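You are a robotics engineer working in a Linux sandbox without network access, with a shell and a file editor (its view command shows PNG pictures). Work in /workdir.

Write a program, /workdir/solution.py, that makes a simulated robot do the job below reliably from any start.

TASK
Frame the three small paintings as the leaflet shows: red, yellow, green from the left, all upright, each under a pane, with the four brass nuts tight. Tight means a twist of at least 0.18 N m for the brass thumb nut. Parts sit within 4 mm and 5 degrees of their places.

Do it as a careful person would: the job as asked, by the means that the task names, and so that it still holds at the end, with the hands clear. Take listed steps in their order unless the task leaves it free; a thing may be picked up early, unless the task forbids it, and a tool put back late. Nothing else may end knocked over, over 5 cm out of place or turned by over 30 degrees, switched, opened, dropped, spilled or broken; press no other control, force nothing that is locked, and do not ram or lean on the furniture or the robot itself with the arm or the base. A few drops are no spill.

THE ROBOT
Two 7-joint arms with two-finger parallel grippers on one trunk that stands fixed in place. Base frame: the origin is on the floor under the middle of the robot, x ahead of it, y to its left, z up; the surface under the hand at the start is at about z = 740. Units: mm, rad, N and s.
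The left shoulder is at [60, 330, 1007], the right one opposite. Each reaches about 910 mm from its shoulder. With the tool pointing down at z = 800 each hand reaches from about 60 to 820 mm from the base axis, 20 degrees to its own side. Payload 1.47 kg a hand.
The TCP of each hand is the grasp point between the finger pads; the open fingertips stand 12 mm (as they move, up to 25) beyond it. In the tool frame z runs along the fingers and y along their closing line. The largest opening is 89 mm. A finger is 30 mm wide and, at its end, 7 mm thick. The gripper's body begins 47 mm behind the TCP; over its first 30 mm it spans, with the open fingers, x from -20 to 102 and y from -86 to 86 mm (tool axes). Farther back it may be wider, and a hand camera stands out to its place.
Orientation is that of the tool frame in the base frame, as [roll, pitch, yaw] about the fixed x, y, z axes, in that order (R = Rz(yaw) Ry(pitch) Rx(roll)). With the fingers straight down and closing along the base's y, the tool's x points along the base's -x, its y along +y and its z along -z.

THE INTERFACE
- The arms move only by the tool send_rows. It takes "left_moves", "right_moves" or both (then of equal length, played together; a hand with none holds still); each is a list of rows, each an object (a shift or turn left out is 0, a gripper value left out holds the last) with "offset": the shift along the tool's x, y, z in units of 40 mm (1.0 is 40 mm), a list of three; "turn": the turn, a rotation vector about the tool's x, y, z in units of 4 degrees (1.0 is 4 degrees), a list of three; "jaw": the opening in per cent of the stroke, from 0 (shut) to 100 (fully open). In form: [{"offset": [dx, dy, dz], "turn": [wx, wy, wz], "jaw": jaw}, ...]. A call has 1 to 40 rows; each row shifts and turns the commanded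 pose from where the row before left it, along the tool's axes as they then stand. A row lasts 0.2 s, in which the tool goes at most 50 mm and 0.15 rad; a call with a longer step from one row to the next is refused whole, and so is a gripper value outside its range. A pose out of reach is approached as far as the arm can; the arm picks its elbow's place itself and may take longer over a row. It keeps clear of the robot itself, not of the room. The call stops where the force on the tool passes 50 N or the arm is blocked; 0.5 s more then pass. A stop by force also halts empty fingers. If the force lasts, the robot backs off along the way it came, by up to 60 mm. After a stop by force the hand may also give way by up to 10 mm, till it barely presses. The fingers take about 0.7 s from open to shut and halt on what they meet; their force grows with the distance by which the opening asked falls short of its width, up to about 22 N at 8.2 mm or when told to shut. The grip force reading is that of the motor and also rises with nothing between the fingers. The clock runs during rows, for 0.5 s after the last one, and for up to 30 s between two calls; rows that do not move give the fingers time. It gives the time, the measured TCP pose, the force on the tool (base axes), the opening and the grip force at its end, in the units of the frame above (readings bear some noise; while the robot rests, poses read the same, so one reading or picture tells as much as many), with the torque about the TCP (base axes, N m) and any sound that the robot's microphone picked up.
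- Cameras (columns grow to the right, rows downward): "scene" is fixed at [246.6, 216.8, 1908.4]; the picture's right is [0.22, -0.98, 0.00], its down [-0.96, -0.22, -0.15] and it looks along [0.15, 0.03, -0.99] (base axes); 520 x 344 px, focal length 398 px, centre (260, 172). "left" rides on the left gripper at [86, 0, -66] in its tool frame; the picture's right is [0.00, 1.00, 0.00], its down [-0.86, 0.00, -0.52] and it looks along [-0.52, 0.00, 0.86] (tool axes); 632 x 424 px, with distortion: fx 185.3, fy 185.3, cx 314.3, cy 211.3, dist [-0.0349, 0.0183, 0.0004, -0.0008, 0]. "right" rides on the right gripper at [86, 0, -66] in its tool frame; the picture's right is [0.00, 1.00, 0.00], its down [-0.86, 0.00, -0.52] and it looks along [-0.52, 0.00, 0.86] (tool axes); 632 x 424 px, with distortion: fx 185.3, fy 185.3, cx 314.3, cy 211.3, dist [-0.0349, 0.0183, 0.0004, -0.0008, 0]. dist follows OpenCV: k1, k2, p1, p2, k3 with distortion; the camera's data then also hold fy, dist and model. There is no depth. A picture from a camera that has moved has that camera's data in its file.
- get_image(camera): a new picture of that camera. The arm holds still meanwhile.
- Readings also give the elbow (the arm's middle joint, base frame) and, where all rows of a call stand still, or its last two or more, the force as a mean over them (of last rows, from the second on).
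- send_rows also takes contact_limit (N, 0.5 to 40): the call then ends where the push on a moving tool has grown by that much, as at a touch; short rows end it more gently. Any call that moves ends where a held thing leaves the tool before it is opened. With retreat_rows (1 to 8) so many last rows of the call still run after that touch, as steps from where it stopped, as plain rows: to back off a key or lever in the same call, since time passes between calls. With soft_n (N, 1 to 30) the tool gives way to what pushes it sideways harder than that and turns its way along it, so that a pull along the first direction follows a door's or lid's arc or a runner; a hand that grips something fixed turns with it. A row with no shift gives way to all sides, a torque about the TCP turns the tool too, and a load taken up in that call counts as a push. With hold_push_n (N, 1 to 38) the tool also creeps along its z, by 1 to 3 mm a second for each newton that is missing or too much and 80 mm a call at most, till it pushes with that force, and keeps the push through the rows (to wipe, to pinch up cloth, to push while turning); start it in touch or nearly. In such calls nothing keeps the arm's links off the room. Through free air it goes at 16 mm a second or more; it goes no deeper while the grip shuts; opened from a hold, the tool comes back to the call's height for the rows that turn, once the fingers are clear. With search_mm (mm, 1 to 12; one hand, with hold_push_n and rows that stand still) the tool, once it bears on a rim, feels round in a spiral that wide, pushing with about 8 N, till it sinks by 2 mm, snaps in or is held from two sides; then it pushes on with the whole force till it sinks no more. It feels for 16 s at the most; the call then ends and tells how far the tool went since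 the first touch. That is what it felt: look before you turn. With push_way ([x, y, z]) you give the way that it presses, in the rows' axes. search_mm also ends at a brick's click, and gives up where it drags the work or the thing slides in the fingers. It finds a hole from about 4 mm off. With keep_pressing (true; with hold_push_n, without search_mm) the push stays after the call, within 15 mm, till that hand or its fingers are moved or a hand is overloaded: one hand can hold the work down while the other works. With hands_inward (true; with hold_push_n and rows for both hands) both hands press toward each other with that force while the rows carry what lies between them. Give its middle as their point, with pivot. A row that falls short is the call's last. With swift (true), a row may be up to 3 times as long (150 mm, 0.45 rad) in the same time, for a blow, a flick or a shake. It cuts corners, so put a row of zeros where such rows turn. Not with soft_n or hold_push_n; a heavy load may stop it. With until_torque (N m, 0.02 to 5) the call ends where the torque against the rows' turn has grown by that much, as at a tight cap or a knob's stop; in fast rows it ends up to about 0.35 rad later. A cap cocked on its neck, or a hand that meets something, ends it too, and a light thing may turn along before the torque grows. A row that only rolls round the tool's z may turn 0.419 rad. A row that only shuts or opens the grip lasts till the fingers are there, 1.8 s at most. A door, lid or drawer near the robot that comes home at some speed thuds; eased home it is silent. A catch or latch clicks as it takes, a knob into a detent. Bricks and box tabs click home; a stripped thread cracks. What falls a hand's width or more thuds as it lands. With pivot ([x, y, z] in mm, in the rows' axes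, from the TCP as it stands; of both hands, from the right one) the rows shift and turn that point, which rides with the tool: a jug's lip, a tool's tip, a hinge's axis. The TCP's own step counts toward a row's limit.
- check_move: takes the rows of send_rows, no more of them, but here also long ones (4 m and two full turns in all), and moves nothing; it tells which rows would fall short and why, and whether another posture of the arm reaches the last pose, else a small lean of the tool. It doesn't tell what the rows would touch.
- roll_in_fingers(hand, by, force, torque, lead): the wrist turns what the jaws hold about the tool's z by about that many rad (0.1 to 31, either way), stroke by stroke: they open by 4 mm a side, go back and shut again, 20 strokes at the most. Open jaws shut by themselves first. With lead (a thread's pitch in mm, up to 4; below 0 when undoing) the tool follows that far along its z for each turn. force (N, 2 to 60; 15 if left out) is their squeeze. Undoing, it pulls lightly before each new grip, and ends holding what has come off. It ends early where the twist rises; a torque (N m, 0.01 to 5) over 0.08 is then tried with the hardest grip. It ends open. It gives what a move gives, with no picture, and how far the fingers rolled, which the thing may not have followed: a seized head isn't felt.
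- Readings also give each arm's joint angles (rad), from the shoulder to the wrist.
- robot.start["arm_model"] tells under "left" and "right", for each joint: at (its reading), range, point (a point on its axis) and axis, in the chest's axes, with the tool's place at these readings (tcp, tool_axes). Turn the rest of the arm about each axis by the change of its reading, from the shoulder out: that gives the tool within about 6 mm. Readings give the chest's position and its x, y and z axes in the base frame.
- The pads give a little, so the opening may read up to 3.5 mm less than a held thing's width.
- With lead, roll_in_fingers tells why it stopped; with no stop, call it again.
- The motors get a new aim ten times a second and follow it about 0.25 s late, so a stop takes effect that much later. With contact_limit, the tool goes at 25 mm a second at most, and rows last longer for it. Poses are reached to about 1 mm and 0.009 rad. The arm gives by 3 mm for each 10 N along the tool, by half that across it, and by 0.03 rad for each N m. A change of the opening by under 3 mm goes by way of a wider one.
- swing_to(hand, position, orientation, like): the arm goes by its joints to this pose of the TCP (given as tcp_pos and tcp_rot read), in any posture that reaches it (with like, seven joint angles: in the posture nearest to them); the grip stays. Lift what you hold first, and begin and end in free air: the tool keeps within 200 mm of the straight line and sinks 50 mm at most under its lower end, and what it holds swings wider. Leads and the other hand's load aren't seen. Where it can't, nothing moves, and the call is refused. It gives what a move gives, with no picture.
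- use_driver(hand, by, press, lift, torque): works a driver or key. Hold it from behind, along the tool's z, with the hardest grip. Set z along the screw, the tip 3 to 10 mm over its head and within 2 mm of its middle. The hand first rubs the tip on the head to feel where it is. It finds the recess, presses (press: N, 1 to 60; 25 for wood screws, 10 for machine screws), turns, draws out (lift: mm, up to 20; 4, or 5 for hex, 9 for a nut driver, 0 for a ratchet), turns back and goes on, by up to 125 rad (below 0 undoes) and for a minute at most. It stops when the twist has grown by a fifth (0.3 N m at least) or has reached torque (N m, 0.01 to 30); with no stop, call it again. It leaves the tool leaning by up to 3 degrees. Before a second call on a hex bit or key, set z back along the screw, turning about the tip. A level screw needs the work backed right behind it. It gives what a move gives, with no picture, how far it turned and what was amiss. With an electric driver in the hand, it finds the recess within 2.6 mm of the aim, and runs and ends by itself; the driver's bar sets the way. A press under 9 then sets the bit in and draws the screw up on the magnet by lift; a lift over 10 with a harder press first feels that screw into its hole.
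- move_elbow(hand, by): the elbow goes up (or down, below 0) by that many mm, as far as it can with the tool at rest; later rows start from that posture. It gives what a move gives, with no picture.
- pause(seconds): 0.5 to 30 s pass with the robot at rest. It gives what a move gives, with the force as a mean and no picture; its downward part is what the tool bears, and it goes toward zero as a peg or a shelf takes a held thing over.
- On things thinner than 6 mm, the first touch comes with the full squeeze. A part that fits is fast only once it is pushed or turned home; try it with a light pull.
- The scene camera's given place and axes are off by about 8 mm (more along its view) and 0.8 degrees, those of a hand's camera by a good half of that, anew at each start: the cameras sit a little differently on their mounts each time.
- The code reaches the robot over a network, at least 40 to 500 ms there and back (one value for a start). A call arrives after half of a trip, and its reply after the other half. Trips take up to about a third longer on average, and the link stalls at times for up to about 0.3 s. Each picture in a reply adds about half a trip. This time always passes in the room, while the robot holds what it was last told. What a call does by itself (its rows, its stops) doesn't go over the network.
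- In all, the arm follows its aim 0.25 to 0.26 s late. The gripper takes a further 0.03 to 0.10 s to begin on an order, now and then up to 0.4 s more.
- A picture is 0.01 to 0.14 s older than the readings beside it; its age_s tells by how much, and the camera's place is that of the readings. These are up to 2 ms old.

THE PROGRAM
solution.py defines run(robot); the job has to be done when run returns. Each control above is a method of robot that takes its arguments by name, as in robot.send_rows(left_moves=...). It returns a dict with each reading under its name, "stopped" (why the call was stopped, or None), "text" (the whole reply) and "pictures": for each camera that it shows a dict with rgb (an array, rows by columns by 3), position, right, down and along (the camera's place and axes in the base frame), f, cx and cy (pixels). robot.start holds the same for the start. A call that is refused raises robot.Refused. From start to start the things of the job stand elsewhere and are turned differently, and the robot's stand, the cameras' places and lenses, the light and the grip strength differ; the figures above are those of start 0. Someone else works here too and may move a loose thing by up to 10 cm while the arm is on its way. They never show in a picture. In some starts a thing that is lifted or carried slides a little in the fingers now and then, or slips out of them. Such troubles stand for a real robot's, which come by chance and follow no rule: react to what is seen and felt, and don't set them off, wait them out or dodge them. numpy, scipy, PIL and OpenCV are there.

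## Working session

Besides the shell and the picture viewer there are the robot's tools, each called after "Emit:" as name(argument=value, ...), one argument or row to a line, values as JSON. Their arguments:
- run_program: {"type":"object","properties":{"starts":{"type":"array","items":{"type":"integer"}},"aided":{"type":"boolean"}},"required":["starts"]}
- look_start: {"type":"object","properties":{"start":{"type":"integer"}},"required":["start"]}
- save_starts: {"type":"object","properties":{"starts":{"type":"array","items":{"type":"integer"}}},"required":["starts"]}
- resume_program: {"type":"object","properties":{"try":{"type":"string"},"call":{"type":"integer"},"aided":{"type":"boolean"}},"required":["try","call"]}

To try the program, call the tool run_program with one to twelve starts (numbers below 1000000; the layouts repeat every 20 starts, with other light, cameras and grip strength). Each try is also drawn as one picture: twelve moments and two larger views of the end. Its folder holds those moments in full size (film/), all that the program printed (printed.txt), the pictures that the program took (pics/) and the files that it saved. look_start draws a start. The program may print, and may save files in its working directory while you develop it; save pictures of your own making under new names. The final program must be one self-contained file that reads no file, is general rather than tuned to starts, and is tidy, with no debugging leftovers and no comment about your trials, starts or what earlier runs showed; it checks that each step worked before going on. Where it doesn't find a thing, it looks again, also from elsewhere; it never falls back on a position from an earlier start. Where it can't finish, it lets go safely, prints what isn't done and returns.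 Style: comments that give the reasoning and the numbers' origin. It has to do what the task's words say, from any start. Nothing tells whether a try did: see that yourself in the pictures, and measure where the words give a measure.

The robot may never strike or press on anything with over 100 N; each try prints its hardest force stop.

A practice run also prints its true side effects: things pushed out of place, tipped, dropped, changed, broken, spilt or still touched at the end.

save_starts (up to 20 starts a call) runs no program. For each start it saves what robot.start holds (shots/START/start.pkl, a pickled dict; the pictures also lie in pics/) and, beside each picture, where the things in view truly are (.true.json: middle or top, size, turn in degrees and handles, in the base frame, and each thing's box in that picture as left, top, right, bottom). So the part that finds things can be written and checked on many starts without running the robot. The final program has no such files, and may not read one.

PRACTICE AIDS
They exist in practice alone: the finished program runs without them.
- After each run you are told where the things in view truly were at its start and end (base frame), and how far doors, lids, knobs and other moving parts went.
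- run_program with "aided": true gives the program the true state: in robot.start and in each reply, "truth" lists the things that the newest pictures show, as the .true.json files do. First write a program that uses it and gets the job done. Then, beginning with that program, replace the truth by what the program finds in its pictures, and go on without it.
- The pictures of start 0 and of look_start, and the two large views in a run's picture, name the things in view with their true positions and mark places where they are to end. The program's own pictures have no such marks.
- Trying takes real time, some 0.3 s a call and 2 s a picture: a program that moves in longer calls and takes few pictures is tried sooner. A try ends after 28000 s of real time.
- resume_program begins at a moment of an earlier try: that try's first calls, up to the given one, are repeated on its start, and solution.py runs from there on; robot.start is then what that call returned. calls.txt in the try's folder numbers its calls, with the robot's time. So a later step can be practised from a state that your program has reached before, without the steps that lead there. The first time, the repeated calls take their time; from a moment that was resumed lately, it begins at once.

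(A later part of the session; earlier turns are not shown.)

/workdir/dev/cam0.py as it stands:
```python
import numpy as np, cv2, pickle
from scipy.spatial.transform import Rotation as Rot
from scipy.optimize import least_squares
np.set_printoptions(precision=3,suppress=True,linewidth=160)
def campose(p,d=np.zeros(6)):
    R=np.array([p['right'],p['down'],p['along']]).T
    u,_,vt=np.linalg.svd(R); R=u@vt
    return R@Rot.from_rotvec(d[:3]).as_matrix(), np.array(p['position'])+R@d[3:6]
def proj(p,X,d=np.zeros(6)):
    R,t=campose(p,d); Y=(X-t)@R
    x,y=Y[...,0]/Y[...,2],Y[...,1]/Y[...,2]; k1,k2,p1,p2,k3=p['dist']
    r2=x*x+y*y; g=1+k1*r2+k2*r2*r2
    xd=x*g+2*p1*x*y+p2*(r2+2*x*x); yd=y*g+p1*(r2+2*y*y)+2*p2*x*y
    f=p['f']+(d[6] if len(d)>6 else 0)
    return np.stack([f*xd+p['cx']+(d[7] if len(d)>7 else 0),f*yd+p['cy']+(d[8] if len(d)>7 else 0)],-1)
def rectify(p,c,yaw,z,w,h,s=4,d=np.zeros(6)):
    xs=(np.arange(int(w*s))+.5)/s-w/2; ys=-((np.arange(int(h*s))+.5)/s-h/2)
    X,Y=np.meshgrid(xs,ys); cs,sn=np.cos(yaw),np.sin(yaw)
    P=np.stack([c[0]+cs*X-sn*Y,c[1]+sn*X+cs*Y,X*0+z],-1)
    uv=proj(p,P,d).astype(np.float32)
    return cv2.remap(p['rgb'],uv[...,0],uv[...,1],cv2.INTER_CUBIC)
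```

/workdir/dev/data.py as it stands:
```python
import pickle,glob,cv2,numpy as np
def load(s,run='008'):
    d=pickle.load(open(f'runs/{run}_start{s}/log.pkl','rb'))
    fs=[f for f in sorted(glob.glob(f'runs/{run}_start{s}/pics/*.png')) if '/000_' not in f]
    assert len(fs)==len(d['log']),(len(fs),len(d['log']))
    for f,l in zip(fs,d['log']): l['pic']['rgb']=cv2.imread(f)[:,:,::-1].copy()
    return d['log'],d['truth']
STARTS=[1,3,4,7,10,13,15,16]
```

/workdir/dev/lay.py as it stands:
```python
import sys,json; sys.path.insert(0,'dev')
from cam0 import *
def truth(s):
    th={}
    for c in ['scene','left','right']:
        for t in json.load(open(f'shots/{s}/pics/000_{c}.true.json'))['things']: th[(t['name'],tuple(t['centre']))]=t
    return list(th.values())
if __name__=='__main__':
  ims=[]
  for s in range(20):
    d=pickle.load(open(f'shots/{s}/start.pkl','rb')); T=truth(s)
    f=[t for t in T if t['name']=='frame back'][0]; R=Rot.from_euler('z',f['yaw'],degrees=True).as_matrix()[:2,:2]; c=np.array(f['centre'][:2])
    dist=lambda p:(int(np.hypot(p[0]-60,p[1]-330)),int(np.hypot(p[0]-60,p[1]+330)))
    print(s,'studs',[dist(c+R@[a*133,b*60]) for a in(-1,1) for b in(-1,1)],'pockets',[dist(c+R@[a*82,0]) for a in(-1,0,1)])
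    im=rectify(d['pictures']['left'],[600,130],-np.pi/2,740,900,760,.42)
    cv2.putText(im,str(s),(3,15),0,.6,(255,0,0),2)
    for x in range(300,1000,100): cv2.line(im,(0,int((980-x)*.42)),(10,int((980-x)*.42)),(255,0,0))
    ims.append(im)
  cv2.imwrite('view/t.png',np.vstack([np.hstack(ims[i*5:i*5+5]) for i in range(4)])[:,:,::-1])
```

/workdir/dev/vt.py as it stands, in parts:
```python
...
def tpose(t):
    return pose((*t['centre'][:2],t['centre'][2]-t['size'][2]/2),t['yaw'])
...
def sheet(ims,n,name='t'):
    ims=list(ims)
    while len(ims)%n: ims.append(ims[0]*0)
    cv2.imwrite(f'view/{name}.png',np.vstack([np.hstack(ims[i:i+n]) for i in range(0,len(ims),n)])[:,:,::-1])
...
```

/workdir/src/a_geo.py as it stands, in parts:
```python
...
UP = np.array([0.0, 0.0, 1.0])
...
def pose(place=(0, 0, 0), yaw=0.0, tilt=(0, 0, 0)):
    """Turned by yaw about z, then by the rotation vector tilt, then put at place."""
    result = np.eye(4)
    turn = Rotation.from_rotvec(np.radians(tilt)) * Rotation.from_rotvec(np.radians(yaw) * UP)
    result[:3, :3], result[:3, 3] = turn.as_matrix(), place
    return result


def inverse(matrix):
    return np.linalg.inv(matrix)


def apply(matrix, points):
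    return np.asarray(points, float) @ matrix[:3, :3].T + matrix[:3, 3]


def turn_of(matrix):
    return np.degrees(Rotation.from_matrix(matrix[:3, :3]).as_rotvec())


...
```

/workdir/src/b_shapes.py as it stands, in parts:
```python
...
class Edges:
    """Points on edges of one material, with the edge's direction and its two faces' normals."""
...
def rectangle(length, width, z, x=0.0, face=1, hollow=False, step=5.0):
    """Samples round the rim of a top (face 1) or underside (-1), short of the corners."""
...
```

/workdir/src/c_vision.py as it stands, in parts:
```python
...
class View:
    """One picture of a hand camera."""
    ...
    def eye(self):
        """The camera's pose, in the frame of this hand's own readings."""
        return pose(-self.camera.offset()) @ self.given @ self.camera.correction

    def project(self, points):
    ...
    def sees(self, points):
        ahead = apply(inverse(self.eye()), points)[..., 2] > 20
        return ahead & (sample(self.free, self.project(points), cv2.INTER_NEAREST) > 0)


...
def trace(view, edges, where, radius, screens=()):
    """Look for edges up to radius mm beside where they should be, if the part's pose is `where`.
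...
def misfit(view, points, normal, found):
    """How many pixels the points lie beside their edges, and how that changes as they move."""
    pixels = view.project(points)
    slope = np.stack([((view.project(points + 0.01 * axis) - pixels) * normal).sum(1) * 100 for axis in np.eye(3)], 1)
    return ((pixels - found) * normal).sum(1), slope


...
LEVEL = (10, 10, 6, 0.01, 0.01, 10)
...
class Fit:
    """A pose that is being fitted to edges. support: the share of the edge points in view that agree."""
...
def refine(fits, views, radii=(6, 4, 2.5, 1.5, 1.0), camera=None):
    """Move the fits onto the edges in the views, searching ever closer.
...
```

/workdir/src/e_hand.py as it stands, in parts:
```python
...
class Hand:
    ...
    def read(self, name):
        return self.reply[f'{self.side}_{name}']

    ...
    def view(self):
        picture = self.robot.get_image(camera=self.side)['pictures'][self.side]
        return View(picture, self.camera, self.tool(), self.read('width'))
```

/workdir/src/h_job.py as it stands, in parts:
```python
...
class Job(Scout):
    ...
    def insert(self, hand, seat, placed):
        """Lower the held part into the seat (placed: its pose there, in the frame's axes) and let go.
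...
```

```bash
cd /workdir && cat > dev/lg.py <<'EOF'
exec(open('dev/vt.py').read())
import pickle,glob,os
from PIL import Image
class FixCam(Camera):
    def offset(self): return self.off
def log_of(run,s):
    d=glob.glob(f'runs/{run}_start{s}')[0]
    L=pickle.load(open(d+'/log.pkl','rb'))
    fs=[f for f in sorted(glob.glob(d+'/pics/*.png'),key=lambda f:int(os.path.basename(f).split('_')[0])) if not os.path.basename(f).startswith('000_') and 'scene' not in f]
    last={}
    for l in L: last[l['side']]=l
    cams={}
    for side,l in last.items():
        c=FixCam(); c.correction=l['corr']; c.off=l['off']; cams[side]=c
    class Lazy(dict):
        def __missing__(s,k):
            if k=='view':
                s['view']=View(dict(s['pic'],rgb=np.array(Image.open(s['file']).convert('RGB'))),cams[s['side']],s['tool'],s['width']); return s['view']
            raise KeyError(k)
    out=[None]
    for k,(l,f) in enumerate(zip(L,fs)):
        assert l['side'] in f,(k,f)
        l=Lazy(l); l['file']=f; l['n']=k+1; out.append(l)
    return out,cams
def true_of(l,name): return [t for t in l['truth'] if t['name']==name]
EOF
cat > dev/u1.py <<'EOF'
exec(open('dev/lg.py').read())
for s in (0,3,13):
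    L,cams=log_of('012',s)
    print(s,len(L))
    for i,l in enumerate(L[1:],1):
        if l['stack'][-1]=='pick' and L[i-1]['stack'][-1]=='inspect':
            V=[L[i-2]['view'],L[i-1]['view'],l['view']]
            if len({v.camera for v in V})>1: continue
            ts=[t for t in l['truth'] if 'painting' in t['name']]
            t=min(ts,key=lambda t:np.linalg.norm(np.array(t['centre'][:2])-l['tool'][:2,3]))
            res=[]
            for a,b in [(47,71),(47.5,71.5),(48,72),(48.5,72.5)]:
                e=[Edges('print',rectangle(a,b,6,step=3))]
                f=refine([Fit(e,tpose(t),LEVEL)],V)
                E=[]
                for v in V:
                    P,n,q,ok=trace(v,e[0],f.pose,1.0); er,_=misfit(v,P[ok],n[ok],q[ok]); E+=list(er)
                f1=refine([Fit(e,tpose(t),LEVEL)],V[2:])
                res.append('%.2f/%.2f rms %.2f m %.2f'%(f.pose[2,3],f1.pose[2,3],np.std(E),np.mean(E)))
            print(i,t['name'],t['centre'],res)
EOF
python dev/u1.py
```

```text
0 50
21 red painting [713.0, -96.0, 743.0] ['740.15/740.94 rms 0.32 m -0.29', '739.66/739.97 rms 0.20 m -0.12', '739.25/739.02 rms 0.19 m 0.07', '738.75/738.07 rms 0.29 m 0.24']
27 red painting [490.0, -120.0, 757.0] ['754.10/755.04 rms 0.30 m -0.27', '753.56/754.09 rms 0.16 m -0.11', '753.11/753.15 rms 0.13 m 0.06', '752.59/752.23 rms 0.25 m 0.22']
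36 green painting [491.0, -33.0, 757.0] ['753.96/754.63 rms 0.34 m -0.26', '753.42/753.65 rms 0.22 m -0.11', '752.98/752.70 rms 0.22 m 0.08', '752.49/751.76 rms 0.30 m 0.25']
42 green painting [491.0, -119.0, 757.0] ['753.93/754.68 rms 0.34 m -0.24', '753.39/753.69 rms 0.23 m -0.09', '752.95/752.72 rms 0.20 m 0.09', '752.42/751.76 rms 0.29 m 0.24']
48 green painting [491.0, -32.0, 757.0] ['753.95/754.62 rms 0.30 m -0.24', '753.42/753.64 rms 0.17 m -0.08', '752.96/752.70 rms 0.15 m 0.09', '752.41/751.77 rms 0.28 m 0.25']
3 28
15 yellow painting [635.0, -262.0, 757.0] ['754.67/755.63 rms 0.32 m -0.26', '754.17/754.59 rms 0.21 m -0.10', '753.76/753.62 rms 0.20 m 0.10', '753.23/752.67 rms 0.31 m 0.26']
19 red painting [635.0, -175.0, 757.0] ['754.84/755.63 rms 0.32 m -0.23', '754.36/754.64 rms 0.21 m -0.06', '753.94/753.67 rms 0.20 m 0.13', '753.40/752.73 rms 0.32 m 0.29']
23 green painting [635.0, -88.0, 757.0] ['754.91/755.73 rms 0.30 m -0.23', '754.32/754.67 rms 0.17 m -0.06', '753.77/753.65 rms 0.16 m 0.10', '753.13/752.65 rms 0.29 m 0.23']
26 green painting [637.0, -84.0, 757.0] ['754.94/755.76 rms 0.26 m -0.18', '754.36/754.74 rms 0.16 m -0.03', '753.82/753.72 rms 0.20 m 0.14', '753.18/752.72 rms 0.33 m 0.27']
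13 28
15 red painting [585.0, -125.0, 757.0] ['753.92/755.00 rms 0.44 m -0.38', '753.36/753.96 rms 0.18 m -0.20', '753.12/752.96 rms 0.13 m 0.06', '752.74/751.98 rms 0.28 m 0.28']
19 yellow painting [585.0, -212.0, 757.0] ['754.53/755.29 rms 0.41 m -0.34', '754.03/754.33 rms 0.27 m -0.18', '753.57/753.39 rms 0.21 m -0.00', '753.13/752.49 rms 0.25 m 0.18']
22 yellow painting [420.0, 70.0, 743.0] ['740.06/741.07 rms 0.37 m -0.33', '739.54/740.00 rms 0.22 m -0.18', '739.05/739.00 rms 0.13 m -0.00', '738.55/738.04 rms 0.20 m 0.16']
```

```bash
cd /workdir && grep -E "calibrate ->|feel|touch|jaw|pick |fill|TROUB|sight" runs/012_start0/trace.txt | cut -c1-170 | head -90
```

```text
  31.2   calibrate -> [ 3.35 -1.2   2.6 ] [-0.04 -0.33 -0.19] (493.9 169.4 739.2 y4.6 t0.0) TRUE-ERR [-0.1  0.4 -0.8] yaw -0.4 tilt 0
  49.8   calibrate -> [-0.21 -5.49  3.81] [0.03 0.05 0.27] (494.0 169.5 739.3 y4.7 t0.0) TRUE-ERR [-0.   0.5 -0.7] yaw -0.3 tilt 0
  49.8 fill ===== red painting [-82.   0.  14.]
  72.7   pick right cost 0.0 grip (0.0 0.0 24.6 y-90.0 t0.0) goal (412.3 162.8 753.3 y4.7 t0.0) seat j [1.881, 0.459, -2.667, 2.395, 0.225, 1.168, -0.913]
  87.1     feel -> left -0.0 of 6.1 tips 758.6 part  F [0.0, 0.0, -0.8] T [-0.02, 0.0, 0.0] 
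  91.5     jaw -> 0: w 52.0 f 22 tips 755.7 F [1.2, 0.7, 0.1]
  97.5     sight -> (416.7 118.5 811.9 y4.3 t0.5) TRUE-ERR [-0.3  1.5 -0.1] yaw 0.3 tilt 0 elbow [115.8, -139.2, 1226.6]
 103.2     feel -> left 2.5 of 3.8 tips 764.3 part [411.1 163.1 764.2] F [0.0, -0.9, 2.2] T [0.01, 0.1, -0.02] 
 107.0     feel -> left 3.0 of 3.9 tips 764.9 part [412.2 162.2 764.7] F [1.2, -0.9, 0.1] T [-0.02, -0.01, -0.02] stop
 114.8     feel -> left 3.1 of 3.4 tips 764.8 part [412.7 162.9 764.8] F [-0.2, 0.3, 0.7] T [-0.01, -0.01, 0.04] stop
 121.7     feel -> left 3.1 of 3.4 tips 765.0 part [411.3 162.6 764.8] F [-0.1, -0.4, -0.1] T [0.0, -0.03, 0.03] stop
 130.6     feel -> left 2.4 of 3.7 tips 764.2 part [411.5 163.6 764.1] F [0.0, 1.1, 0.3] T [0.03, 0.02, 0.01] stop
 140.7     feel -> left 3.0 of 3.2 tips 764.8 part [412.7 162.1 764.7] F [0.4, -1.1, 1.3] T [-0.04, 0.0, 0.01] stop
 143.8     sight -> (415.7 119.1 810.9 y5.1 t0.1) TRUE-ERR [-0.3  2.1  0.9] yaw 0.1 tilt 0 elbow [115.5, -140.2, 1230.2]
 155.7     feel -> left 3.2 of 3.7 tips 764.9 part [411.6 161.7 765.4] F [-0.6, -0.1, -0.3] T [-0.06, 0.03, 0.01] stop
 165.6     feel -> left 3.1 of 3.9 tips 764.9 part [412.3 162.5 765.3] F [-0.1, -0.2, 0.9] T [-0.01, -0.04, 0.0] stop
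 170.6     feel -> left 3.1 of 3.4 tips 764.8 part [412.8 162.  765.3] F [-0.4, 0.3, 0.0] T [-0.03, 0.0, -0.02] stop
 178.3     feel -> left 3.0 of 3.3 tips 764.8 part [411.8 162.5 765.2] F [-0.1, -0.6, 0.3] T [-0.01, -0.01, 0.05] stop
 184.3     feel -> left 2.4 of 3.6 tips 764.3 part [412.1 163.4 764.6] F [-0.4, -0.5, 0.3] T [0.0, 0.0, 0.0] stop
 193.4     feel -> left 3.1 of 3.1 tips 764.8 part [412.3 161.7 765.3] F [-1.0, -0.4, 1.0] T [-0.01, 0.05, -0.01] stop
 196.8     sight -> (415.6 119.0 809.4 y4.8 t0.2) TRUE-ERR [-0.4  2.   0.4] yaw -0.2 tilt 0 elbow [123.2, -144.4, 1230.5]
 205.5     feel -> left 3.0 of 3.2 tips 764.9 part [412.1 162.7 765.2] F [-0.1, -0.4, -0.1] T [-0.02, -0.01, 0.02] stop
 212.3     feel -> left 3.1 of 3.6 tips 765.0 part [412.6 162.3 765.3] F [-0.4, -0.4, 1.0] T [-0.05, 0.02, 0.02] stop
 216.5     feel -> left 3.1 of 3.1 tips 765.0 part [412.7 162.4 765.3] F [0.2, 0.4, 1.2] T [-0.01, 0.0, 0.0] stop
 226.4     feel -> left 3.2 of 4.1 tips 764.9 part [411.4 161.9 765.4] F [0.0, 0.4, -0.3] T [-0.02, -0.03, 0.0] stop
 232.4     feel -> left 2.9 of 3.3 tips 764.8 part [412.  162.7 765.1] F [0.7, 0.7, -0.5] T [-0.01, 0.0, 0.0] stop
 238.2     feel -> left 3.0 of 3.0 tips 764.9 part [412.3 161.6 765.2] F [-0.6, -0.1, 1.1] T [-0.03, -0.03, -0.03] stop
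 239.0     TROUBLE the red painting does not go into its place
 239.0   TROUBLE the red painting does not go into its place
 249.5   feel -> left 8.5 of 16.0 tips 740.8 part [714.8 -96.1 741.3] F [-0.4, -1.2, 0.5] T [0.03, -0.05, -0.01] stop
 250.5   jaw -> 64: w 63.8 f 0 tips 743.1 F [-1.1, 0.2, 0.2]
 250.5 fill ===== red painting [-82.   0.  14.]
 256.5   pick right cost 0.0 grip (0.0 0.0 24.6 y-90.0 t0.0) goal (412.0 162.3 753.3 y4.7 t0.0) seat j [0.78, 0.927, -0.785, 1.302, 0.654, 1.173, -0.049]
 265.5     feel -> left 0.4 of 5.7 tips 745.3 part  F [-0.2, -0.2, 0.6] T [-0.02, -0.03, -0.04] 
 268.9     jaw -> 0: w 51.9 f 22 tips 742.4 F [0.1, -0.6, 0.3]
 275.5     sight -> (412.9 118.8 807.5 y4.5 t0.5) TRUE-ERR [-0.1  1.8  0.5] yaw -0.5 tilt 0 elbow [125.8, -147.1, 1232.3]
 285.1     feel -> left 4.5 of 4.5 tips 766.3 part [412.3 162.4 764.9] F [0.2, -0.6, 0.1] T [-0.03, -0.02, 0.03] stop
 291.2     feel -> left 4.6 of 5.1 tips 766.4 part [411.5 162.5 765. ] F [-0.4, 0.1, 0.6] T [-0.01, -0.04, 0.0] stop
 298.0     feel -> left 4.9 of 4.9 tips 766.6 part [412.7 162.4 765.3] F [0.4, -0.5, 0.9] T [-0.03, -0.01, -0.01] stop
 304.0     feel -> left 4.5 of 4.7 tips 766.3 part [411.2 162.  764.9] F [0.3, -0.3, 0.6] T [0.02, 0.0, 0.02] stop
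 314.1     feel -> left 2.4 of 4.5 tips 764.2 part [411.9 162.8 762.8] F [0.3, 0.1, -0.3] T [-0.01, -0.02, -0.01] stop
 322.9     feel -> left 4.6 of 5.1 tips 766.4 part [412.8 162.2 765. ] F [0.0, 0.3, -0.6] T [-0.04, 0.02, -0.03] stop
 326.4     sight -> (416.4 118.0 808.4 y4.7 t0.2) TRUE-ERR [-0.6  2.   0.4] yaw -0.3 tilt 1 elbow [132.5, -148.3, 1228.5]
 337.9     feel -> left 4.4 of 4.6 tips 766.3 part [412.2 163.4 764.9] F [0.2, -0.5, -0.3] T [0.01, -0.07, -0.01] stop
 347.9     feel -> left 4.4 of 4.5 tips 766.3 part [412.4 161.7 764.9] F [-0.7, 0.1, 0.8] T [-0.06, -0.01, 0.03] stop
 357.5     feel -> left 4.5 of 5.1 tips 766.3 part [412.7 163.3 765. ] F [-0.2, 0.4, 0.0] T [-0.06, 0.01, -0.02] stop
 361.4     feel -> left 4.7 of 4.9 tips 766.4 part [411.5 163.  765.2] F [-1.0, 0.4, 0.4] T [0.02, -0.03, -0.01] stop
 371.1     feel -> left 4.5 of 5.2 tips 766.3 part [412.3 163.  765. ] F [-0.5, 0.8, 0.8] T [-0.03, -0.02, -0.03] stop
 378.0     feel -> left 4.4 of 4.6 tips 766.2 part [411.9 161.9 764.9] F [0.5, -0.1, 0.1] T [-0.05, -0.01, 0.03] stop
 381.4     sight -> (415.4 117.5 810.9 y4.6 t0.3) TRUE-ERR [-0.6  1.4  0.9] yaw -0.4 tilt 0 elbow [134.5, -153.0, 1235.3]
 390.2     feel -> left 4.8 of 4.8 tips 766.5 part [412.  163.1 765.4] F [0.2, 0.6, -0.1] T [-0.04, 0.0, 0.01] stop
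 400.1     feel -> left 4.8 of 4.8 tips 766.6 part [412.7 162.4 765.4] F [-0.5, 0.3, 0.2] T [-0.03, 0.0, 0.05] stop
 402.0     feel -> left 4.8 of 4.8 tips 766.6 part [412.7 162.6 765.4] F [-0.5, -0.3, 0.4] T [-0.03, 0.01, 0.0] stop
 405.9     feel -> left 4.7 of 4.7 tips 766.5 part [411.2 162.1 765.3] F [-0.3, -0.9, 0.1] T [-0.03, 0.01, 0.0] stop
 409.9     feel -> left 4.7 of 4.7 tips 766.5 part [411.7 163.1 765.3] F [0.8, 0.5, 0.2] T [-0.02, -0.02, -0.03] stop
 415.8     feel -> left 4.6 of 4.6 tips 766.4 part [411.9 161.5 765.2] F [-0.1, -0.8, 0.1] T [-0.04, -0.01, 0.0] stop
 416.6     TROUBLE the red painting does not go into its place
 416.6   TROUBLE the red painting does not go into its place
 426.6   feel -> left 8.2 of 16.0 tips 756.3 part [ 492.6 -120.6  755.1] F [-0.2, 0.0, 0.6] T [-0.01, -0.01, 0.01] stop
 427.5   jaw -> 64: w 64.0 f 0 tips 758.5 F [0.0, 0.0, -0.3]
 427.5 fill ===== red painting [-82.   0.  14.]
 432.5   pick right cost 0.0 grip (0.0 0.0 24.6 y-90.0 t0.0) goal (412.1 162.4 753.3 y4.7 t0.0) seat j [1.438, 0.14, -1.079, 2.349, 0.195, 0.738, 0.23]
 439.4     feel -> left -0.3 of 6.3 tips 758.4 part  F [-0.5, -0.6, -0.3] T [-0.01, -0.01, 0.02] 
 444.0     jaw -> 0: w 52.1 f 22 tips 755.9 F [0.5, -0.6, 0.2]
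 450.0     sight -> (418.7 119.2 810.3 y4.0 t1.2) TRUE-ERR [-0.4  2.1  0.3] yaw -0.0 tilt 1 elbow [133.9, -154.0, 1236.2]
 456.7     feel -> left 3.5 of 4.0 tips 765.2 part [411.4 162.3 764.9] F [-0.5, 0.4, 0.7] T [-0.03, -0.01, -0.02] stop
 462.6     feel -> left 4.0 of 4.0 tips 765.9 part [412.3 162.7 765.4] F [-0.3, -0.5, -0.6] T [-0.05, 0.02, 0.0] stop
 466.6     feel -> left 3.8 of 3.9 tips 765.4 part [412.4 162.5 765.2] F [0.9, 0.1, 0.4] T [-0.05, -0.01, -0.02] stop
 470.6     feel -> left 3.7 of 3.8 tips 765.6 part [411.8 162.  765.1] F [0.0, -0.2, -0.3] T [-0.04, 0.03, -0.01] stop
 478.9     feel -> left 2.6 of 4.5 tips 764.3 part [412.2 163.5 764. ] F [-0.4, -1.0, 0.4] T [0.04, 0.02, -0.01] stop
 488.8     feel -> left 4.1 of 4.1 tips 766.1 part [412.3 161.6 765.5] F [0.7, -1.0, 1.4] T [-0.06, 0.03, 0.02] stop
 492.1     sight -> (417.2 115.9 810.5 y4.8 t0.4) TRUE-ERR [0.2 1.9 0.5] yaw -0.2 tilt 1 elbow [137.5, -154.4, 1238.1]
 502.9     feel -> left 3.4 of 3.6 tips 765.2 part [412.1 162.2 765. ] F [0.3, 0.5, 0.2] T [0.0, 0.02, -0.01] stop
 509.6     feel -> left 3.3 of 4.2 tips 765.2 part [412.3 163.2 764.9] F [-0.5, -0.3, 0.9] T [-0.01, -0.04, 0.01] stop
 512.6     feel -> left 3.4 of 3.6 tips 765.3 part [412.7 163.2 765. ] F [0.2, -0.1, 0.6] T [-0.01, -0.01, 0.03] stop
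 521.5     feel -> left 3.4 of 3.4 tips 765.3 part [411.5 162.7 765. ] F [0.5, -0.7, 0.9] T [-0.04, -0.01, 0.02] stop
 528.4     feel -> left 2.3 of 4.1 tips 764.2 part [411.7 163.5 763.9] F [0.3, 0.0, -0.3] T [-0.02, 0.04, 0.0] stop
 529.4     jaw -> 64: w 64.1 f 0 tips 766.6 F [-0.2, 0.1, -0.2]
 536.7       feel -> left 6.5 of 14.0 tips 759.4 part  F [0.2, 0.5, 0.2] T [-0.01, 0.0, 0.04] stop
 536.7     touch -> 20.1
 536.7 fill ===== yellow painting [ 0.  0. 14.]
 548.9   pick right cost 0.0 grip (0.0 0.0 24.6 y-90.0 t0.0) goal (493.8 169.1 753.3 y4.7 t0.0) seat j [0.436, -0.747, -0.925, 2.358, -0.593, 1.333, -0.178]
 564.7     feel -> left 0.0 of 7.2 tips 758.4 part  F [-0.1, 0.4, 1.0] T [-0.01, 0.0, -0.03] 
 567.1     jaw -> 0: w 52.1 f 22 tips 755.7 F [-0.2, 1.4, -0.6]
 573.1     sight -> (499.6 125.6 812.4 y4.2 t1.6) TRUE-ERR [-0.4  1.5  0.4] yaw 0.2 tilt 2 elbow [195.7, -149.8, 1198.8]
 582.0     feel -> left 3.2 of 3.3 tips 765.0 part [493.5 169.7 765. ] F [0.0, -0.3, 0.9] T [-0.03, -0.02, -0.02] stop
 584.9     feel -> left 3.2 of 3.3 tips 765.0 part [493.5 169.5 765. ] F [-0.5, 0.0, 0.3] T [-0.03, 0.03, -0.01] stop
 588.0     feel -> left 3.4 of 3.4 tips 765.3 part [493.5 169.4 765.2] F [0.0, -0.6, -0.2] T [-0.04, -0.01, -0.01] stop
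 594.0     feel -> left 3.2 of 3.4 tips 765.0 part [493.  169.2 765. ] F [0.3, 0.1, 0.7] T [-0.01, -0.01, -0.03] stop
 602.0     feel -> left 2.2 of 3.6 tips 764.2 part [493.2 170.2 764. ] F [0.7, 0.5, 1.0] T [0.0, 0.01, 0.0] stop
```

```bash
cd /workdir && python - <<'EOF'
exec(open('dev/lg.py').read())
for s in (0,3,13):
    L,cams=log_of('012',s)
    for side,c in cams.items(): print(s,side,c.off,c.correction[:3,3],turn_of(c.correction))
print(L[20]['truth'][:3])
EOF
head -c 2500 runs/012_start3/calls.txt; cat runs/012_start3/printed.txt | head -20
```

```text
0 right [0.18 0.49 0.07] [-0.21 -5.49  3.81] [0.03 0.05 0.27]
0 left [-0.75 -1.01  0.13] [ 3.35 -1.2   2.6 ] [-0.04 -0.33 -0.19]
3 right [-0.18 -0.38 -0.08] [0.06 0.7  6.64] [ 0.06 -0.11 -0.38]
3 left [0.57 0.99 0.08] [ 5.2   0.56 -2.34] [-0.2   0.29  0.22]
13 right [0.38 0.4  0.03] [ 2.51 -4.1   4.05] [-0.07  0.21  0.11]
13 left [-1.05 -0.53  0.09] [2.07 0.39 2.35] [-0.04 -0.57  0.1 ]
[{'name': 'frame back', 'centre': [626.0, 187.0, 765.0], 'size': [290.0, 144.0, 50.0], 'yaw': -92.0, 'tilt': 0, 'foot_top_z': [740.0, 790.0]}, {'name': 'red painting', 'centre': [623.0, 105.0, 757.0], 'size': [52.0, 76.0, 6.0], 'yaw': 89.0, 'tilt': 0, 'foot_top_z': [754.0, 760.0]}, {'name': 'acrylic pane', 'centre': [690.0, -38.0, 756.0], 'size': [52.0, 76.0, 4.0], 'yaw': -90.0, 'tilt': 0, 'foot_top_z': [754.0, 758.0]}]
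1 3.5 s send_rows
2 3.9 s get_image
3 7.6 s send_rows
4 7.8 s get_image
5 10.8 s send_rows
6 11.0 s get_image
7 15.2 s send_rows
8 17.9 s send_rows
9 18.3 s get_image
10 24.3 s send_rows
11 24.6 s get_image
12 28.1 s send_rows
13 28.3 s get_image
14 31.5 s send_rows
15 31.8 s get_image
16 35.3 s send_rows
17 35.5 s get_image
18 40.0 s send_rows
19 45.2 s send_rows
20 45.5 s get_image
21 49.0 s send_rows
22 49.2 s get_image
23 52.5 s send_rows
24 52.8 s get_image
25 56.3 s send_rows
26 56.6 s get_image
27 71.4 s send_rows
28 71.7 s get_image
29 73.6 s send_rows
30 73.8 s get_image
31 77.0 s send_rows
32 79.2 s send_rows
33 79.5 s get_image
34 80.8 s send_rows
35 82.0 s send_rows
36 83.2 s send_rows
37 84.3 s send_rows
38 86.1 s send_rows
39 87.3 s send_rows
40 88.5 s send_rows
41 89.6 s send_rows
42 91.5 s send_rows
43 92.9 s send_rows
44 94.5 s send_rows
45 98.5 s send_rows
46 98.7 s get_image
47 100.7 s send_rows
48 103.0 s send_rows
49 104.2 s send_rows
50 105.4 s send_rows
51 106.9 s send_rows
52 107.9 s send_rows
53 109.0 s send_rows
54 110.2 s send_rows
55 111.4 s send_rows
56 112.6 s send_rows
57 113.7 s send_rows
58 115.0 s send_rows
59 116.0 s send_rows
60 117.2 s send_rows
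61 118.3 s send_rows
62 119.5 s send_rows
63 120.7 s send_rows
64 121.8 s send_rows
65 123.3 s send_rows
66 124.2 s send_rows
67 125.4 s send_rows
68 126.9 s send_rows
69 128.1 s send_rows
70 129.2 s send_rows
71 130.6 s send_rows
72 131.5 s send_rows
73 132.7 s send_rows
74 134.0 s send_rows
75 135.2 s send_rows
76 136.4 s send_rows
77 137.5 s send_rows
78 138.9 s send_rows
79 140.1 s send_rows
80 141.7 s send_rows
81 143.2 s send_rows
82 144.7 s send_rows
83 145.9 s send_rows
84 147.0 s send_rows
85 148.7 s send_rows
86 150.5 s send_rows
87 154.5 s send_rows
88 154.8 s get_image
89 156.7 s send_rows
90 156.9 s get_image
91 159.0 s send_rows
92 160.5 s send_rows
93 160.8 s get_image
94 162.2 s send_rows
95 163.4 s send_rows
96 165.1 s send_rows
97 166.3 s send_rows
98 167.7 s send_rows
99 169.5 s send_rows
100 170.9 s send_rows
101 172.4 s send_rows
102 176.4 s send_rows
103 176.7 s get_image
104 178.2 s send_rows
105 179.7 s send_rows
106 180.9 s send_rows
107 182.1 s send_rows
108 183.5 s send_rows
109 184.5 s send_rows
110 185.7 s send_rows
111 186.8 s send_rows
112 188.0 s send_rows
113 189.4 s send_rows
114 190.4 s send_rows
115 191.6 s send_rows
116 192.7 s send_rows
117 193.9 s send_rows
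118 195.1 s send_rows
119 196.2 s send_rows
120 197.6 s send_rows
121 198.5 s send_rTrying again: the fingers did not close on the green painting as they should.
The three paintings are framed and the four nuts are tight.
 309.0 END real 376 s
```

```bash
cd /workdir && python - <<'EOF'
import sys; sys.path.insert(0,'dev')
from lay import *
for s in range(20):
    T=truth(s); f=[t for t in T if t['name']=='frame back'][0]
    print(s,f['centre'][:2],f['yaw'],[ (k,v) for k,v in f.items() if k not in('name','centre','yaw','size','tilt','box','foot_top_z')], [t['yaw'] for t in T if 'painting' in t['name']])
EOF
ls start0 start0/pics shots/0 shots/0/pics
```

```text
0 [494.0, 169.0] -175.0 [] [-91.0, -91.0, -91.0]
1 [640.0, 126.0] -90.0 [] [-90.0, -90.0, -90.0]
2 [447.0, 140.0] 159.0 [] [-90.0, -90.0, -90.0]
3 [587.0, 112.0] 16.0 [] [-90.0, -90.0, -90.0]
4 [442.0, 128.0] 14.0 [] [-90.0, -90.0, -90.0]
5 [561.0, 125.0] -32.0 [] [-90.0, -90.0, -90.0]
6 [546.0, 94.0] 176.0 [] [-90.0, -90.0, -90.0]
7 [575.0, 40.0] -90.0 [] [-88.0, -88.0, -88.0]
8 [533.0, 194.0] 14.0 [] [-88.0, -88.0, -88.0]
9 [541.0, 183.0] -91.0 [] [-90.0, -90.0, -90.0]
10 [656.0, 113.0] -4.0 [] [-90.0, -90.0, -90.0]
11 [635.0, 176.0] -4.0 [] [-92.0, -92.0, -92.0]
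12 [573.0, 234.0] -84.0 [] [-90.0, -90.0, -90.0]
13 [626.0, 187.0] -91.0 [] [-90.0, -90.0, -90.0]
14 [539.0, 140.0] 101.0 [] [-90.0, -90.0, -90.0]
15 [572.0, 240.0] -91.0 [] [-90.0, -90.0, -90.0]
16 [454.0, 109.0] -179.0 [] [-88.0, -88.0, -88.0]
17 [439.0, 204.0] -174.0 [] [-88.0, -88.0, -88.0]
18 [571.0, 127.0] -91.0 [] [-90.0, -90.0, -90.0]
19 [624.0, 141.0] -96.0 [] [-90.0, -90.0, -90.0]
shots/0:
pics
start.pkl

shots/0/pics:
000_left.json
000_left.png
000_left.true.json
000_right.json
000_right.png
000_right.true.json
000_scene.json
000_scene.png
000_scene.true.json

start0:
pics

start0/pics:
000_left.json
000_left.png
000_right.json
000_right.png
000_scene.json
000_scene.png
```

View /workdir/runs/012_start13/film.png

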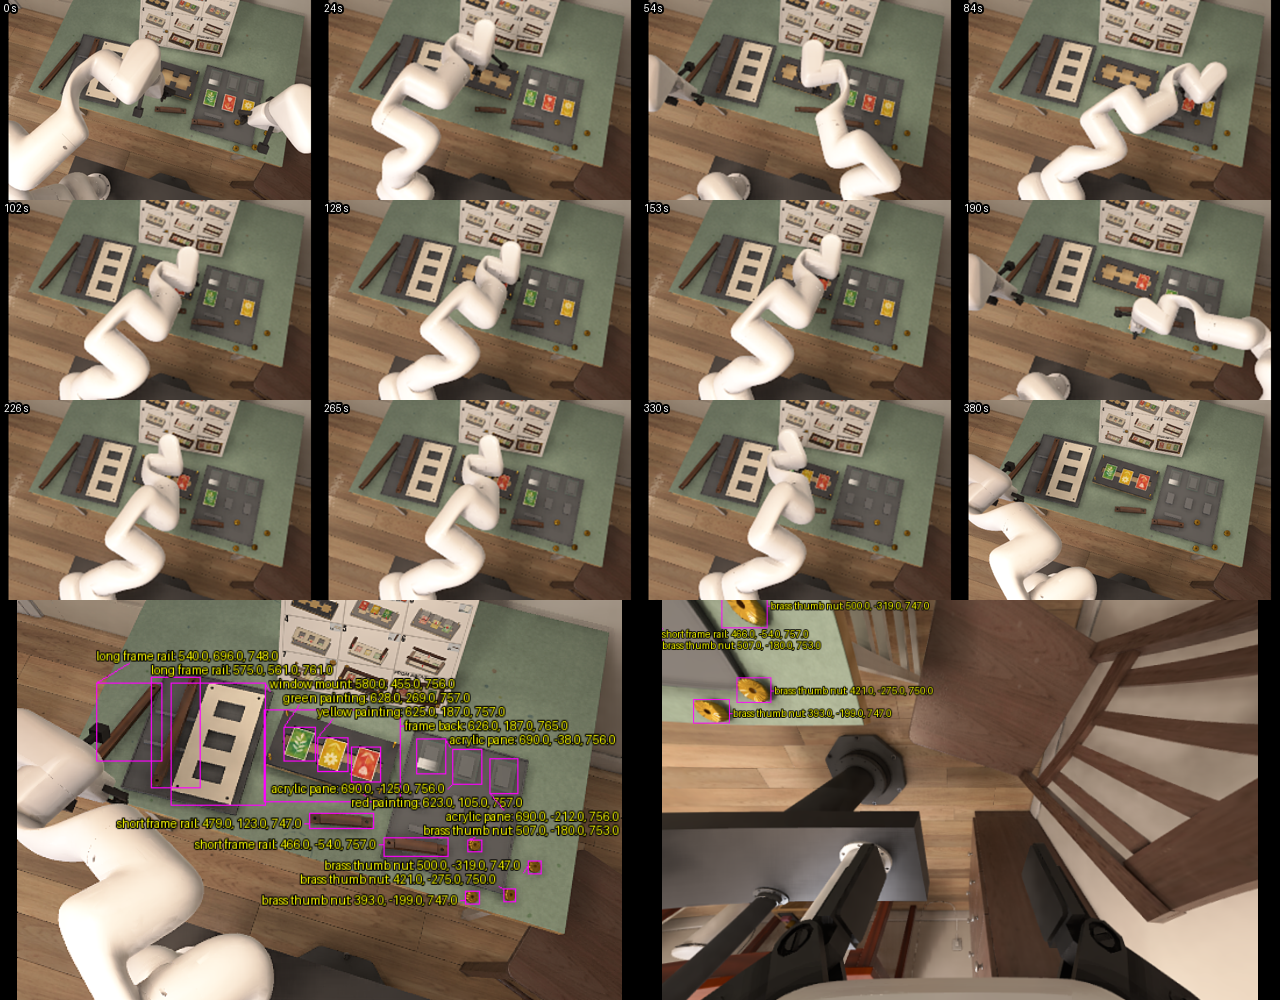

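Emit:
look_start(
  start=14,
)

```text
clock: 0.0
left_tcp_pos: [444.6, 127.9, 1042.1]
left_tcp_rot: [3.141, 0.0, -3.142]
left_wrist_force: [0.3, -0.1, -0.7]
left_torque: [0.0, 0.04, 0.01]
left_width: 88.7
left_gripper_force: 0.1
left_joint angles: [0.916, -0.164, -0.4, 1.988, -0.066, 1.306, -2.602]
left_elbow: [75.7, 345.6, 1305.5]
right_tcp_pos: [421.4, -191.2, 1085.7]
right_tcp_rot: [-3.141, 0.0, -3.141]
right_wrist_force: [-0.2, -0.1, -0.1]
right_torque: [-0.01, 0.0, -0.05]
right_width: 88.8
right_gripper_force: 0.1
right_joint angles: [1.426, -0.504, -0.812, 2.0, -0.36, 1.51, -2.436]
right_elbow: [83.4, -441.6, 1281.7]
chest position: [-0.1, 0.2, 1007.1]
chest axes: [[1.0, 0.0004, 0.0], [-0.0004, 1.0, 0.0], [0.0, 0.0, 1.0]]
pictures: runs/013_start14/pics/000_scene.png, runs/013_start14/pics/000_right.png, runs/013_start14/pics/000_left.png
```

```bash
cd /workdir && cat > dev/u2.py <<'EOF'
exec(open('dev/lg.py').read())
def rect(view,where,z,w,h,k):
    x,y=np.meshgrid(np.arange(-w/2,w/2,1/k),np.arange(h/2,-h/2,-1/k))
    px=view.project(apply(where,np.stack([x,y,x*0+z],-1)))
    return cv2.remap(view.lens['rgb'],px.astype(np.float32),None,cv2.INTER_CUBIC)
ims=[];pa=[]
for s in (0,3,13):
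    L,cams=log_of('012',s)
    for n in (5,8):
        t=true_of(L[n],'frame back')[0]; im=rect(L[n]['view'],tpose(t),24,320,170,2)
        ims.append(np.clip((im/255.)**.6*255,0,255).astype(np.uint8))
    for i,l in enumerate(L[1:],1):
        if l['stack'][-1]=='pick':
            ts=[t for t in l['truth'] if 'painting' in t['name']]
            t=min(ts,key=lambda t:np.linalg.norm(np.array(t['centre'][:2])-l['tool'][:2,3]))
            pa.append(rect(L[i-1]['view'],tpose(t),6,160/3,80,3)[:240,:160])
sheet(ims,2); sheet(pa,8,'t2')
EOF
python dev/u2.py
```

```text
(no output)
```

View /workdir/runs/013_start14/pics/000_left.png

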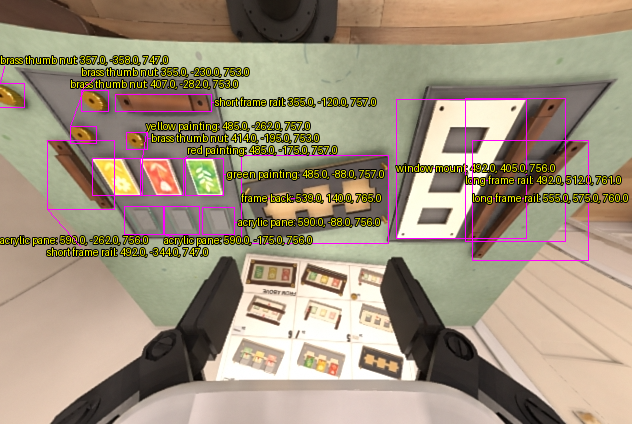

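View /workdir/view/t.png

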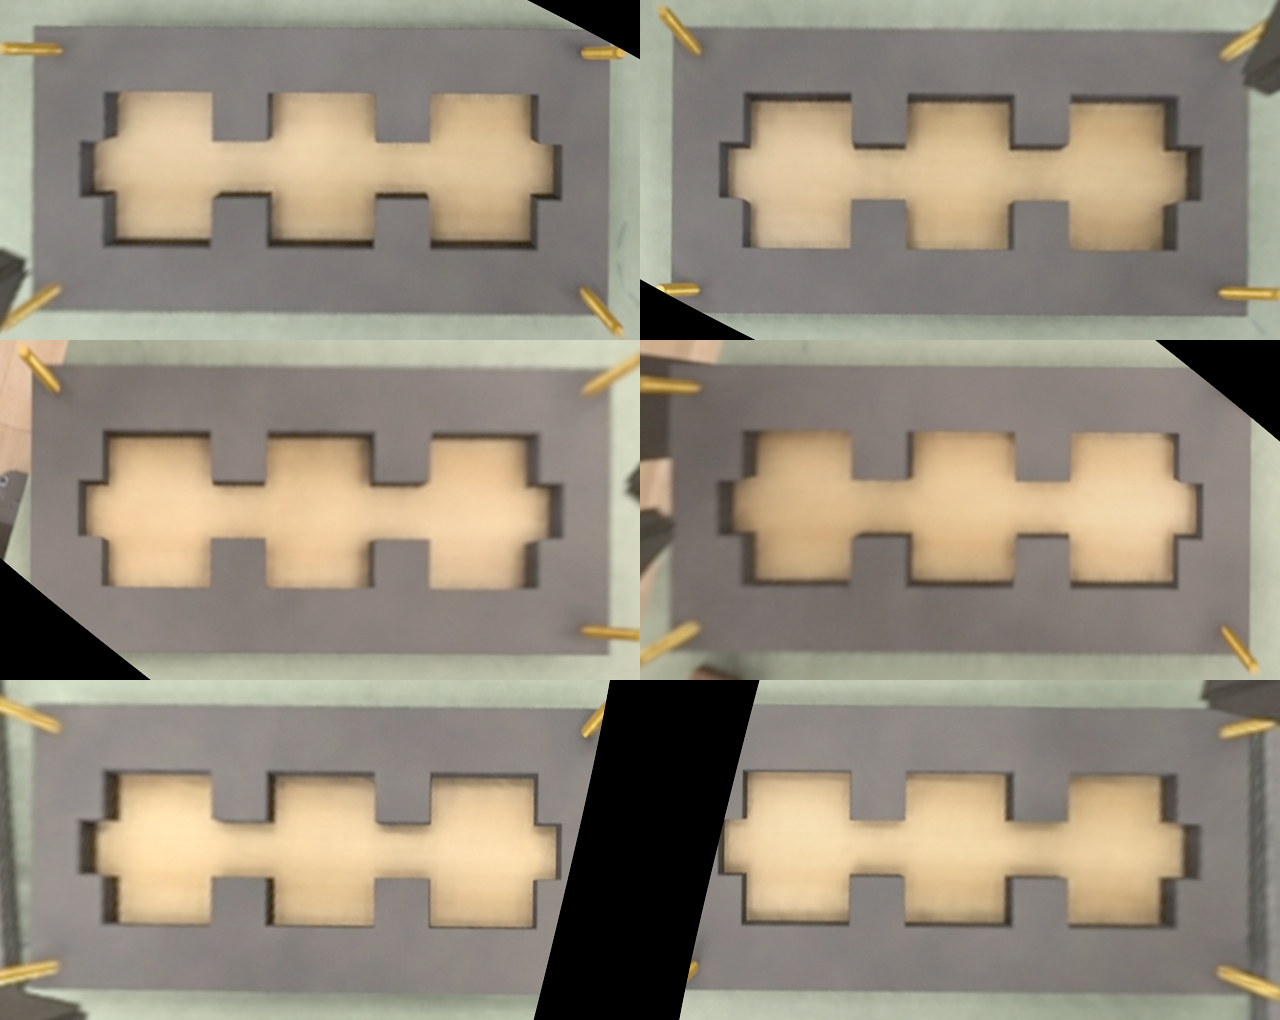

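View /workdir/view/t2.png

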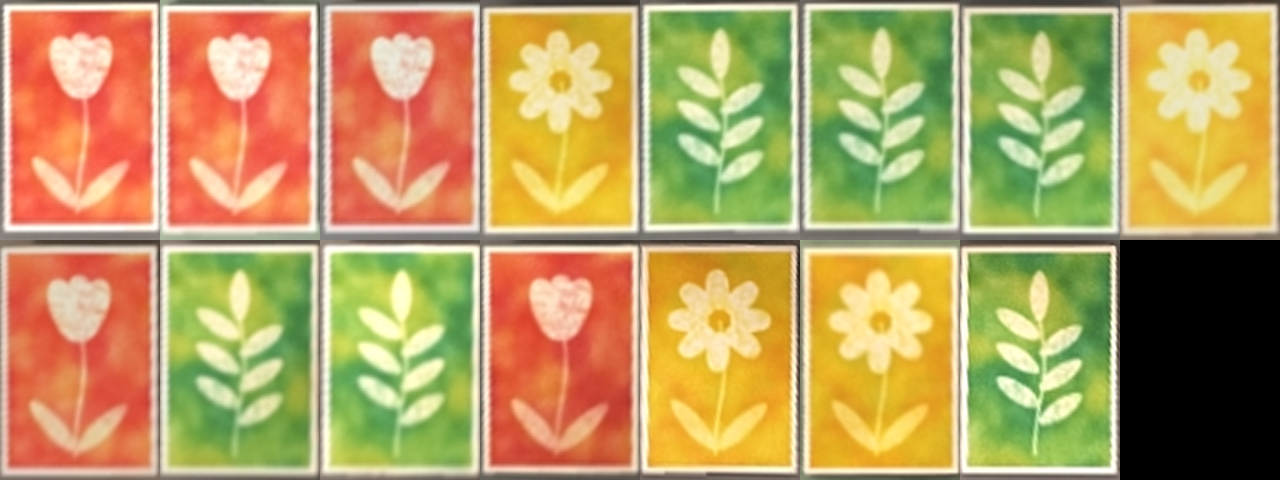

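```bash
cd /workdir && cat > dev/u3.py <<'EOF'
exec(open('dev/lg.py').read())
def rectp(view,O,ex,ey,w,h,k):
    x,y=np.meshgrid(np.arange(-w/2,w/2,1/k),np.arange(h/2,-h/2,-1/k))
    px=view.project(O+x[...,None]*ex+y[...,None]*ey)
    return cv2.remap(view.lens['rgb'],px.astype(np.float32),None,cv2.INTER_CUBIC)
ims=[]
L,cams=log_of('012',13)
best={}
for s in (0,3,13):
  L,cams=log_of('012',s)
  for l in L[1:14]:
    ts=true_of(l,'frame back')
    if not ts: continue
    w=tpose(ts[0]); v=l['view']; e=apply(inverse(w),v.eye()[:3,3])
    for name,n,d in(('+y',(0,1,0),72),('-y',(0,-1,0),72),('+x',(1,0,0),145),('-x',(-1,0,0),145)):
        n=np.array(n,float); c=n*d+(0,0,12); q=(e-c)@n/np.linalg.norm(e-c)**2
        if v.sees(apply(w,[c]))[0] and q>best.get(name,(0,))[0]:
            best[name]=(q,rectp(v,apply(w,c),w[:3,:3]@np.cross(UP,n),UP,320,50,3))
im=np.vstack([np.clip((b[1]/255.)**.6*255,0,255).astype(np.uint8) for b in best.values()]); print({k:b[0] for k,b in best.items()})
L,cams=log_of('012',13)
lf=L[20]['leaflet']
c=[(np.mean(l['view'].sees(apply(lf,[(0,y,z) for y in(-200,0,200) for z in(10,150,280)])))/np.linalg.norm(l['view'].eye()[:3,3]-apply(lf,(0,0,150))),l['n']) for l in L[1:]]
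n=max(c)[1]; print(n)
im2=rectp(L[n]['view'],apply(lf,(0,0,150)),-lf[:3,1],lf[:3,2],436.4,310,2.2)[:,:960]
cv2.imwrite('view/t.png',np.vstack([im,im2])[:,:,::-1])
EOF
python dev/u3.py
```

```text
{'-y': np.float64(0.002874032425082581), '+y': np.float64(0.0032803954532955835), '+x': np.float64(0.0031447719089633414)}
10
```

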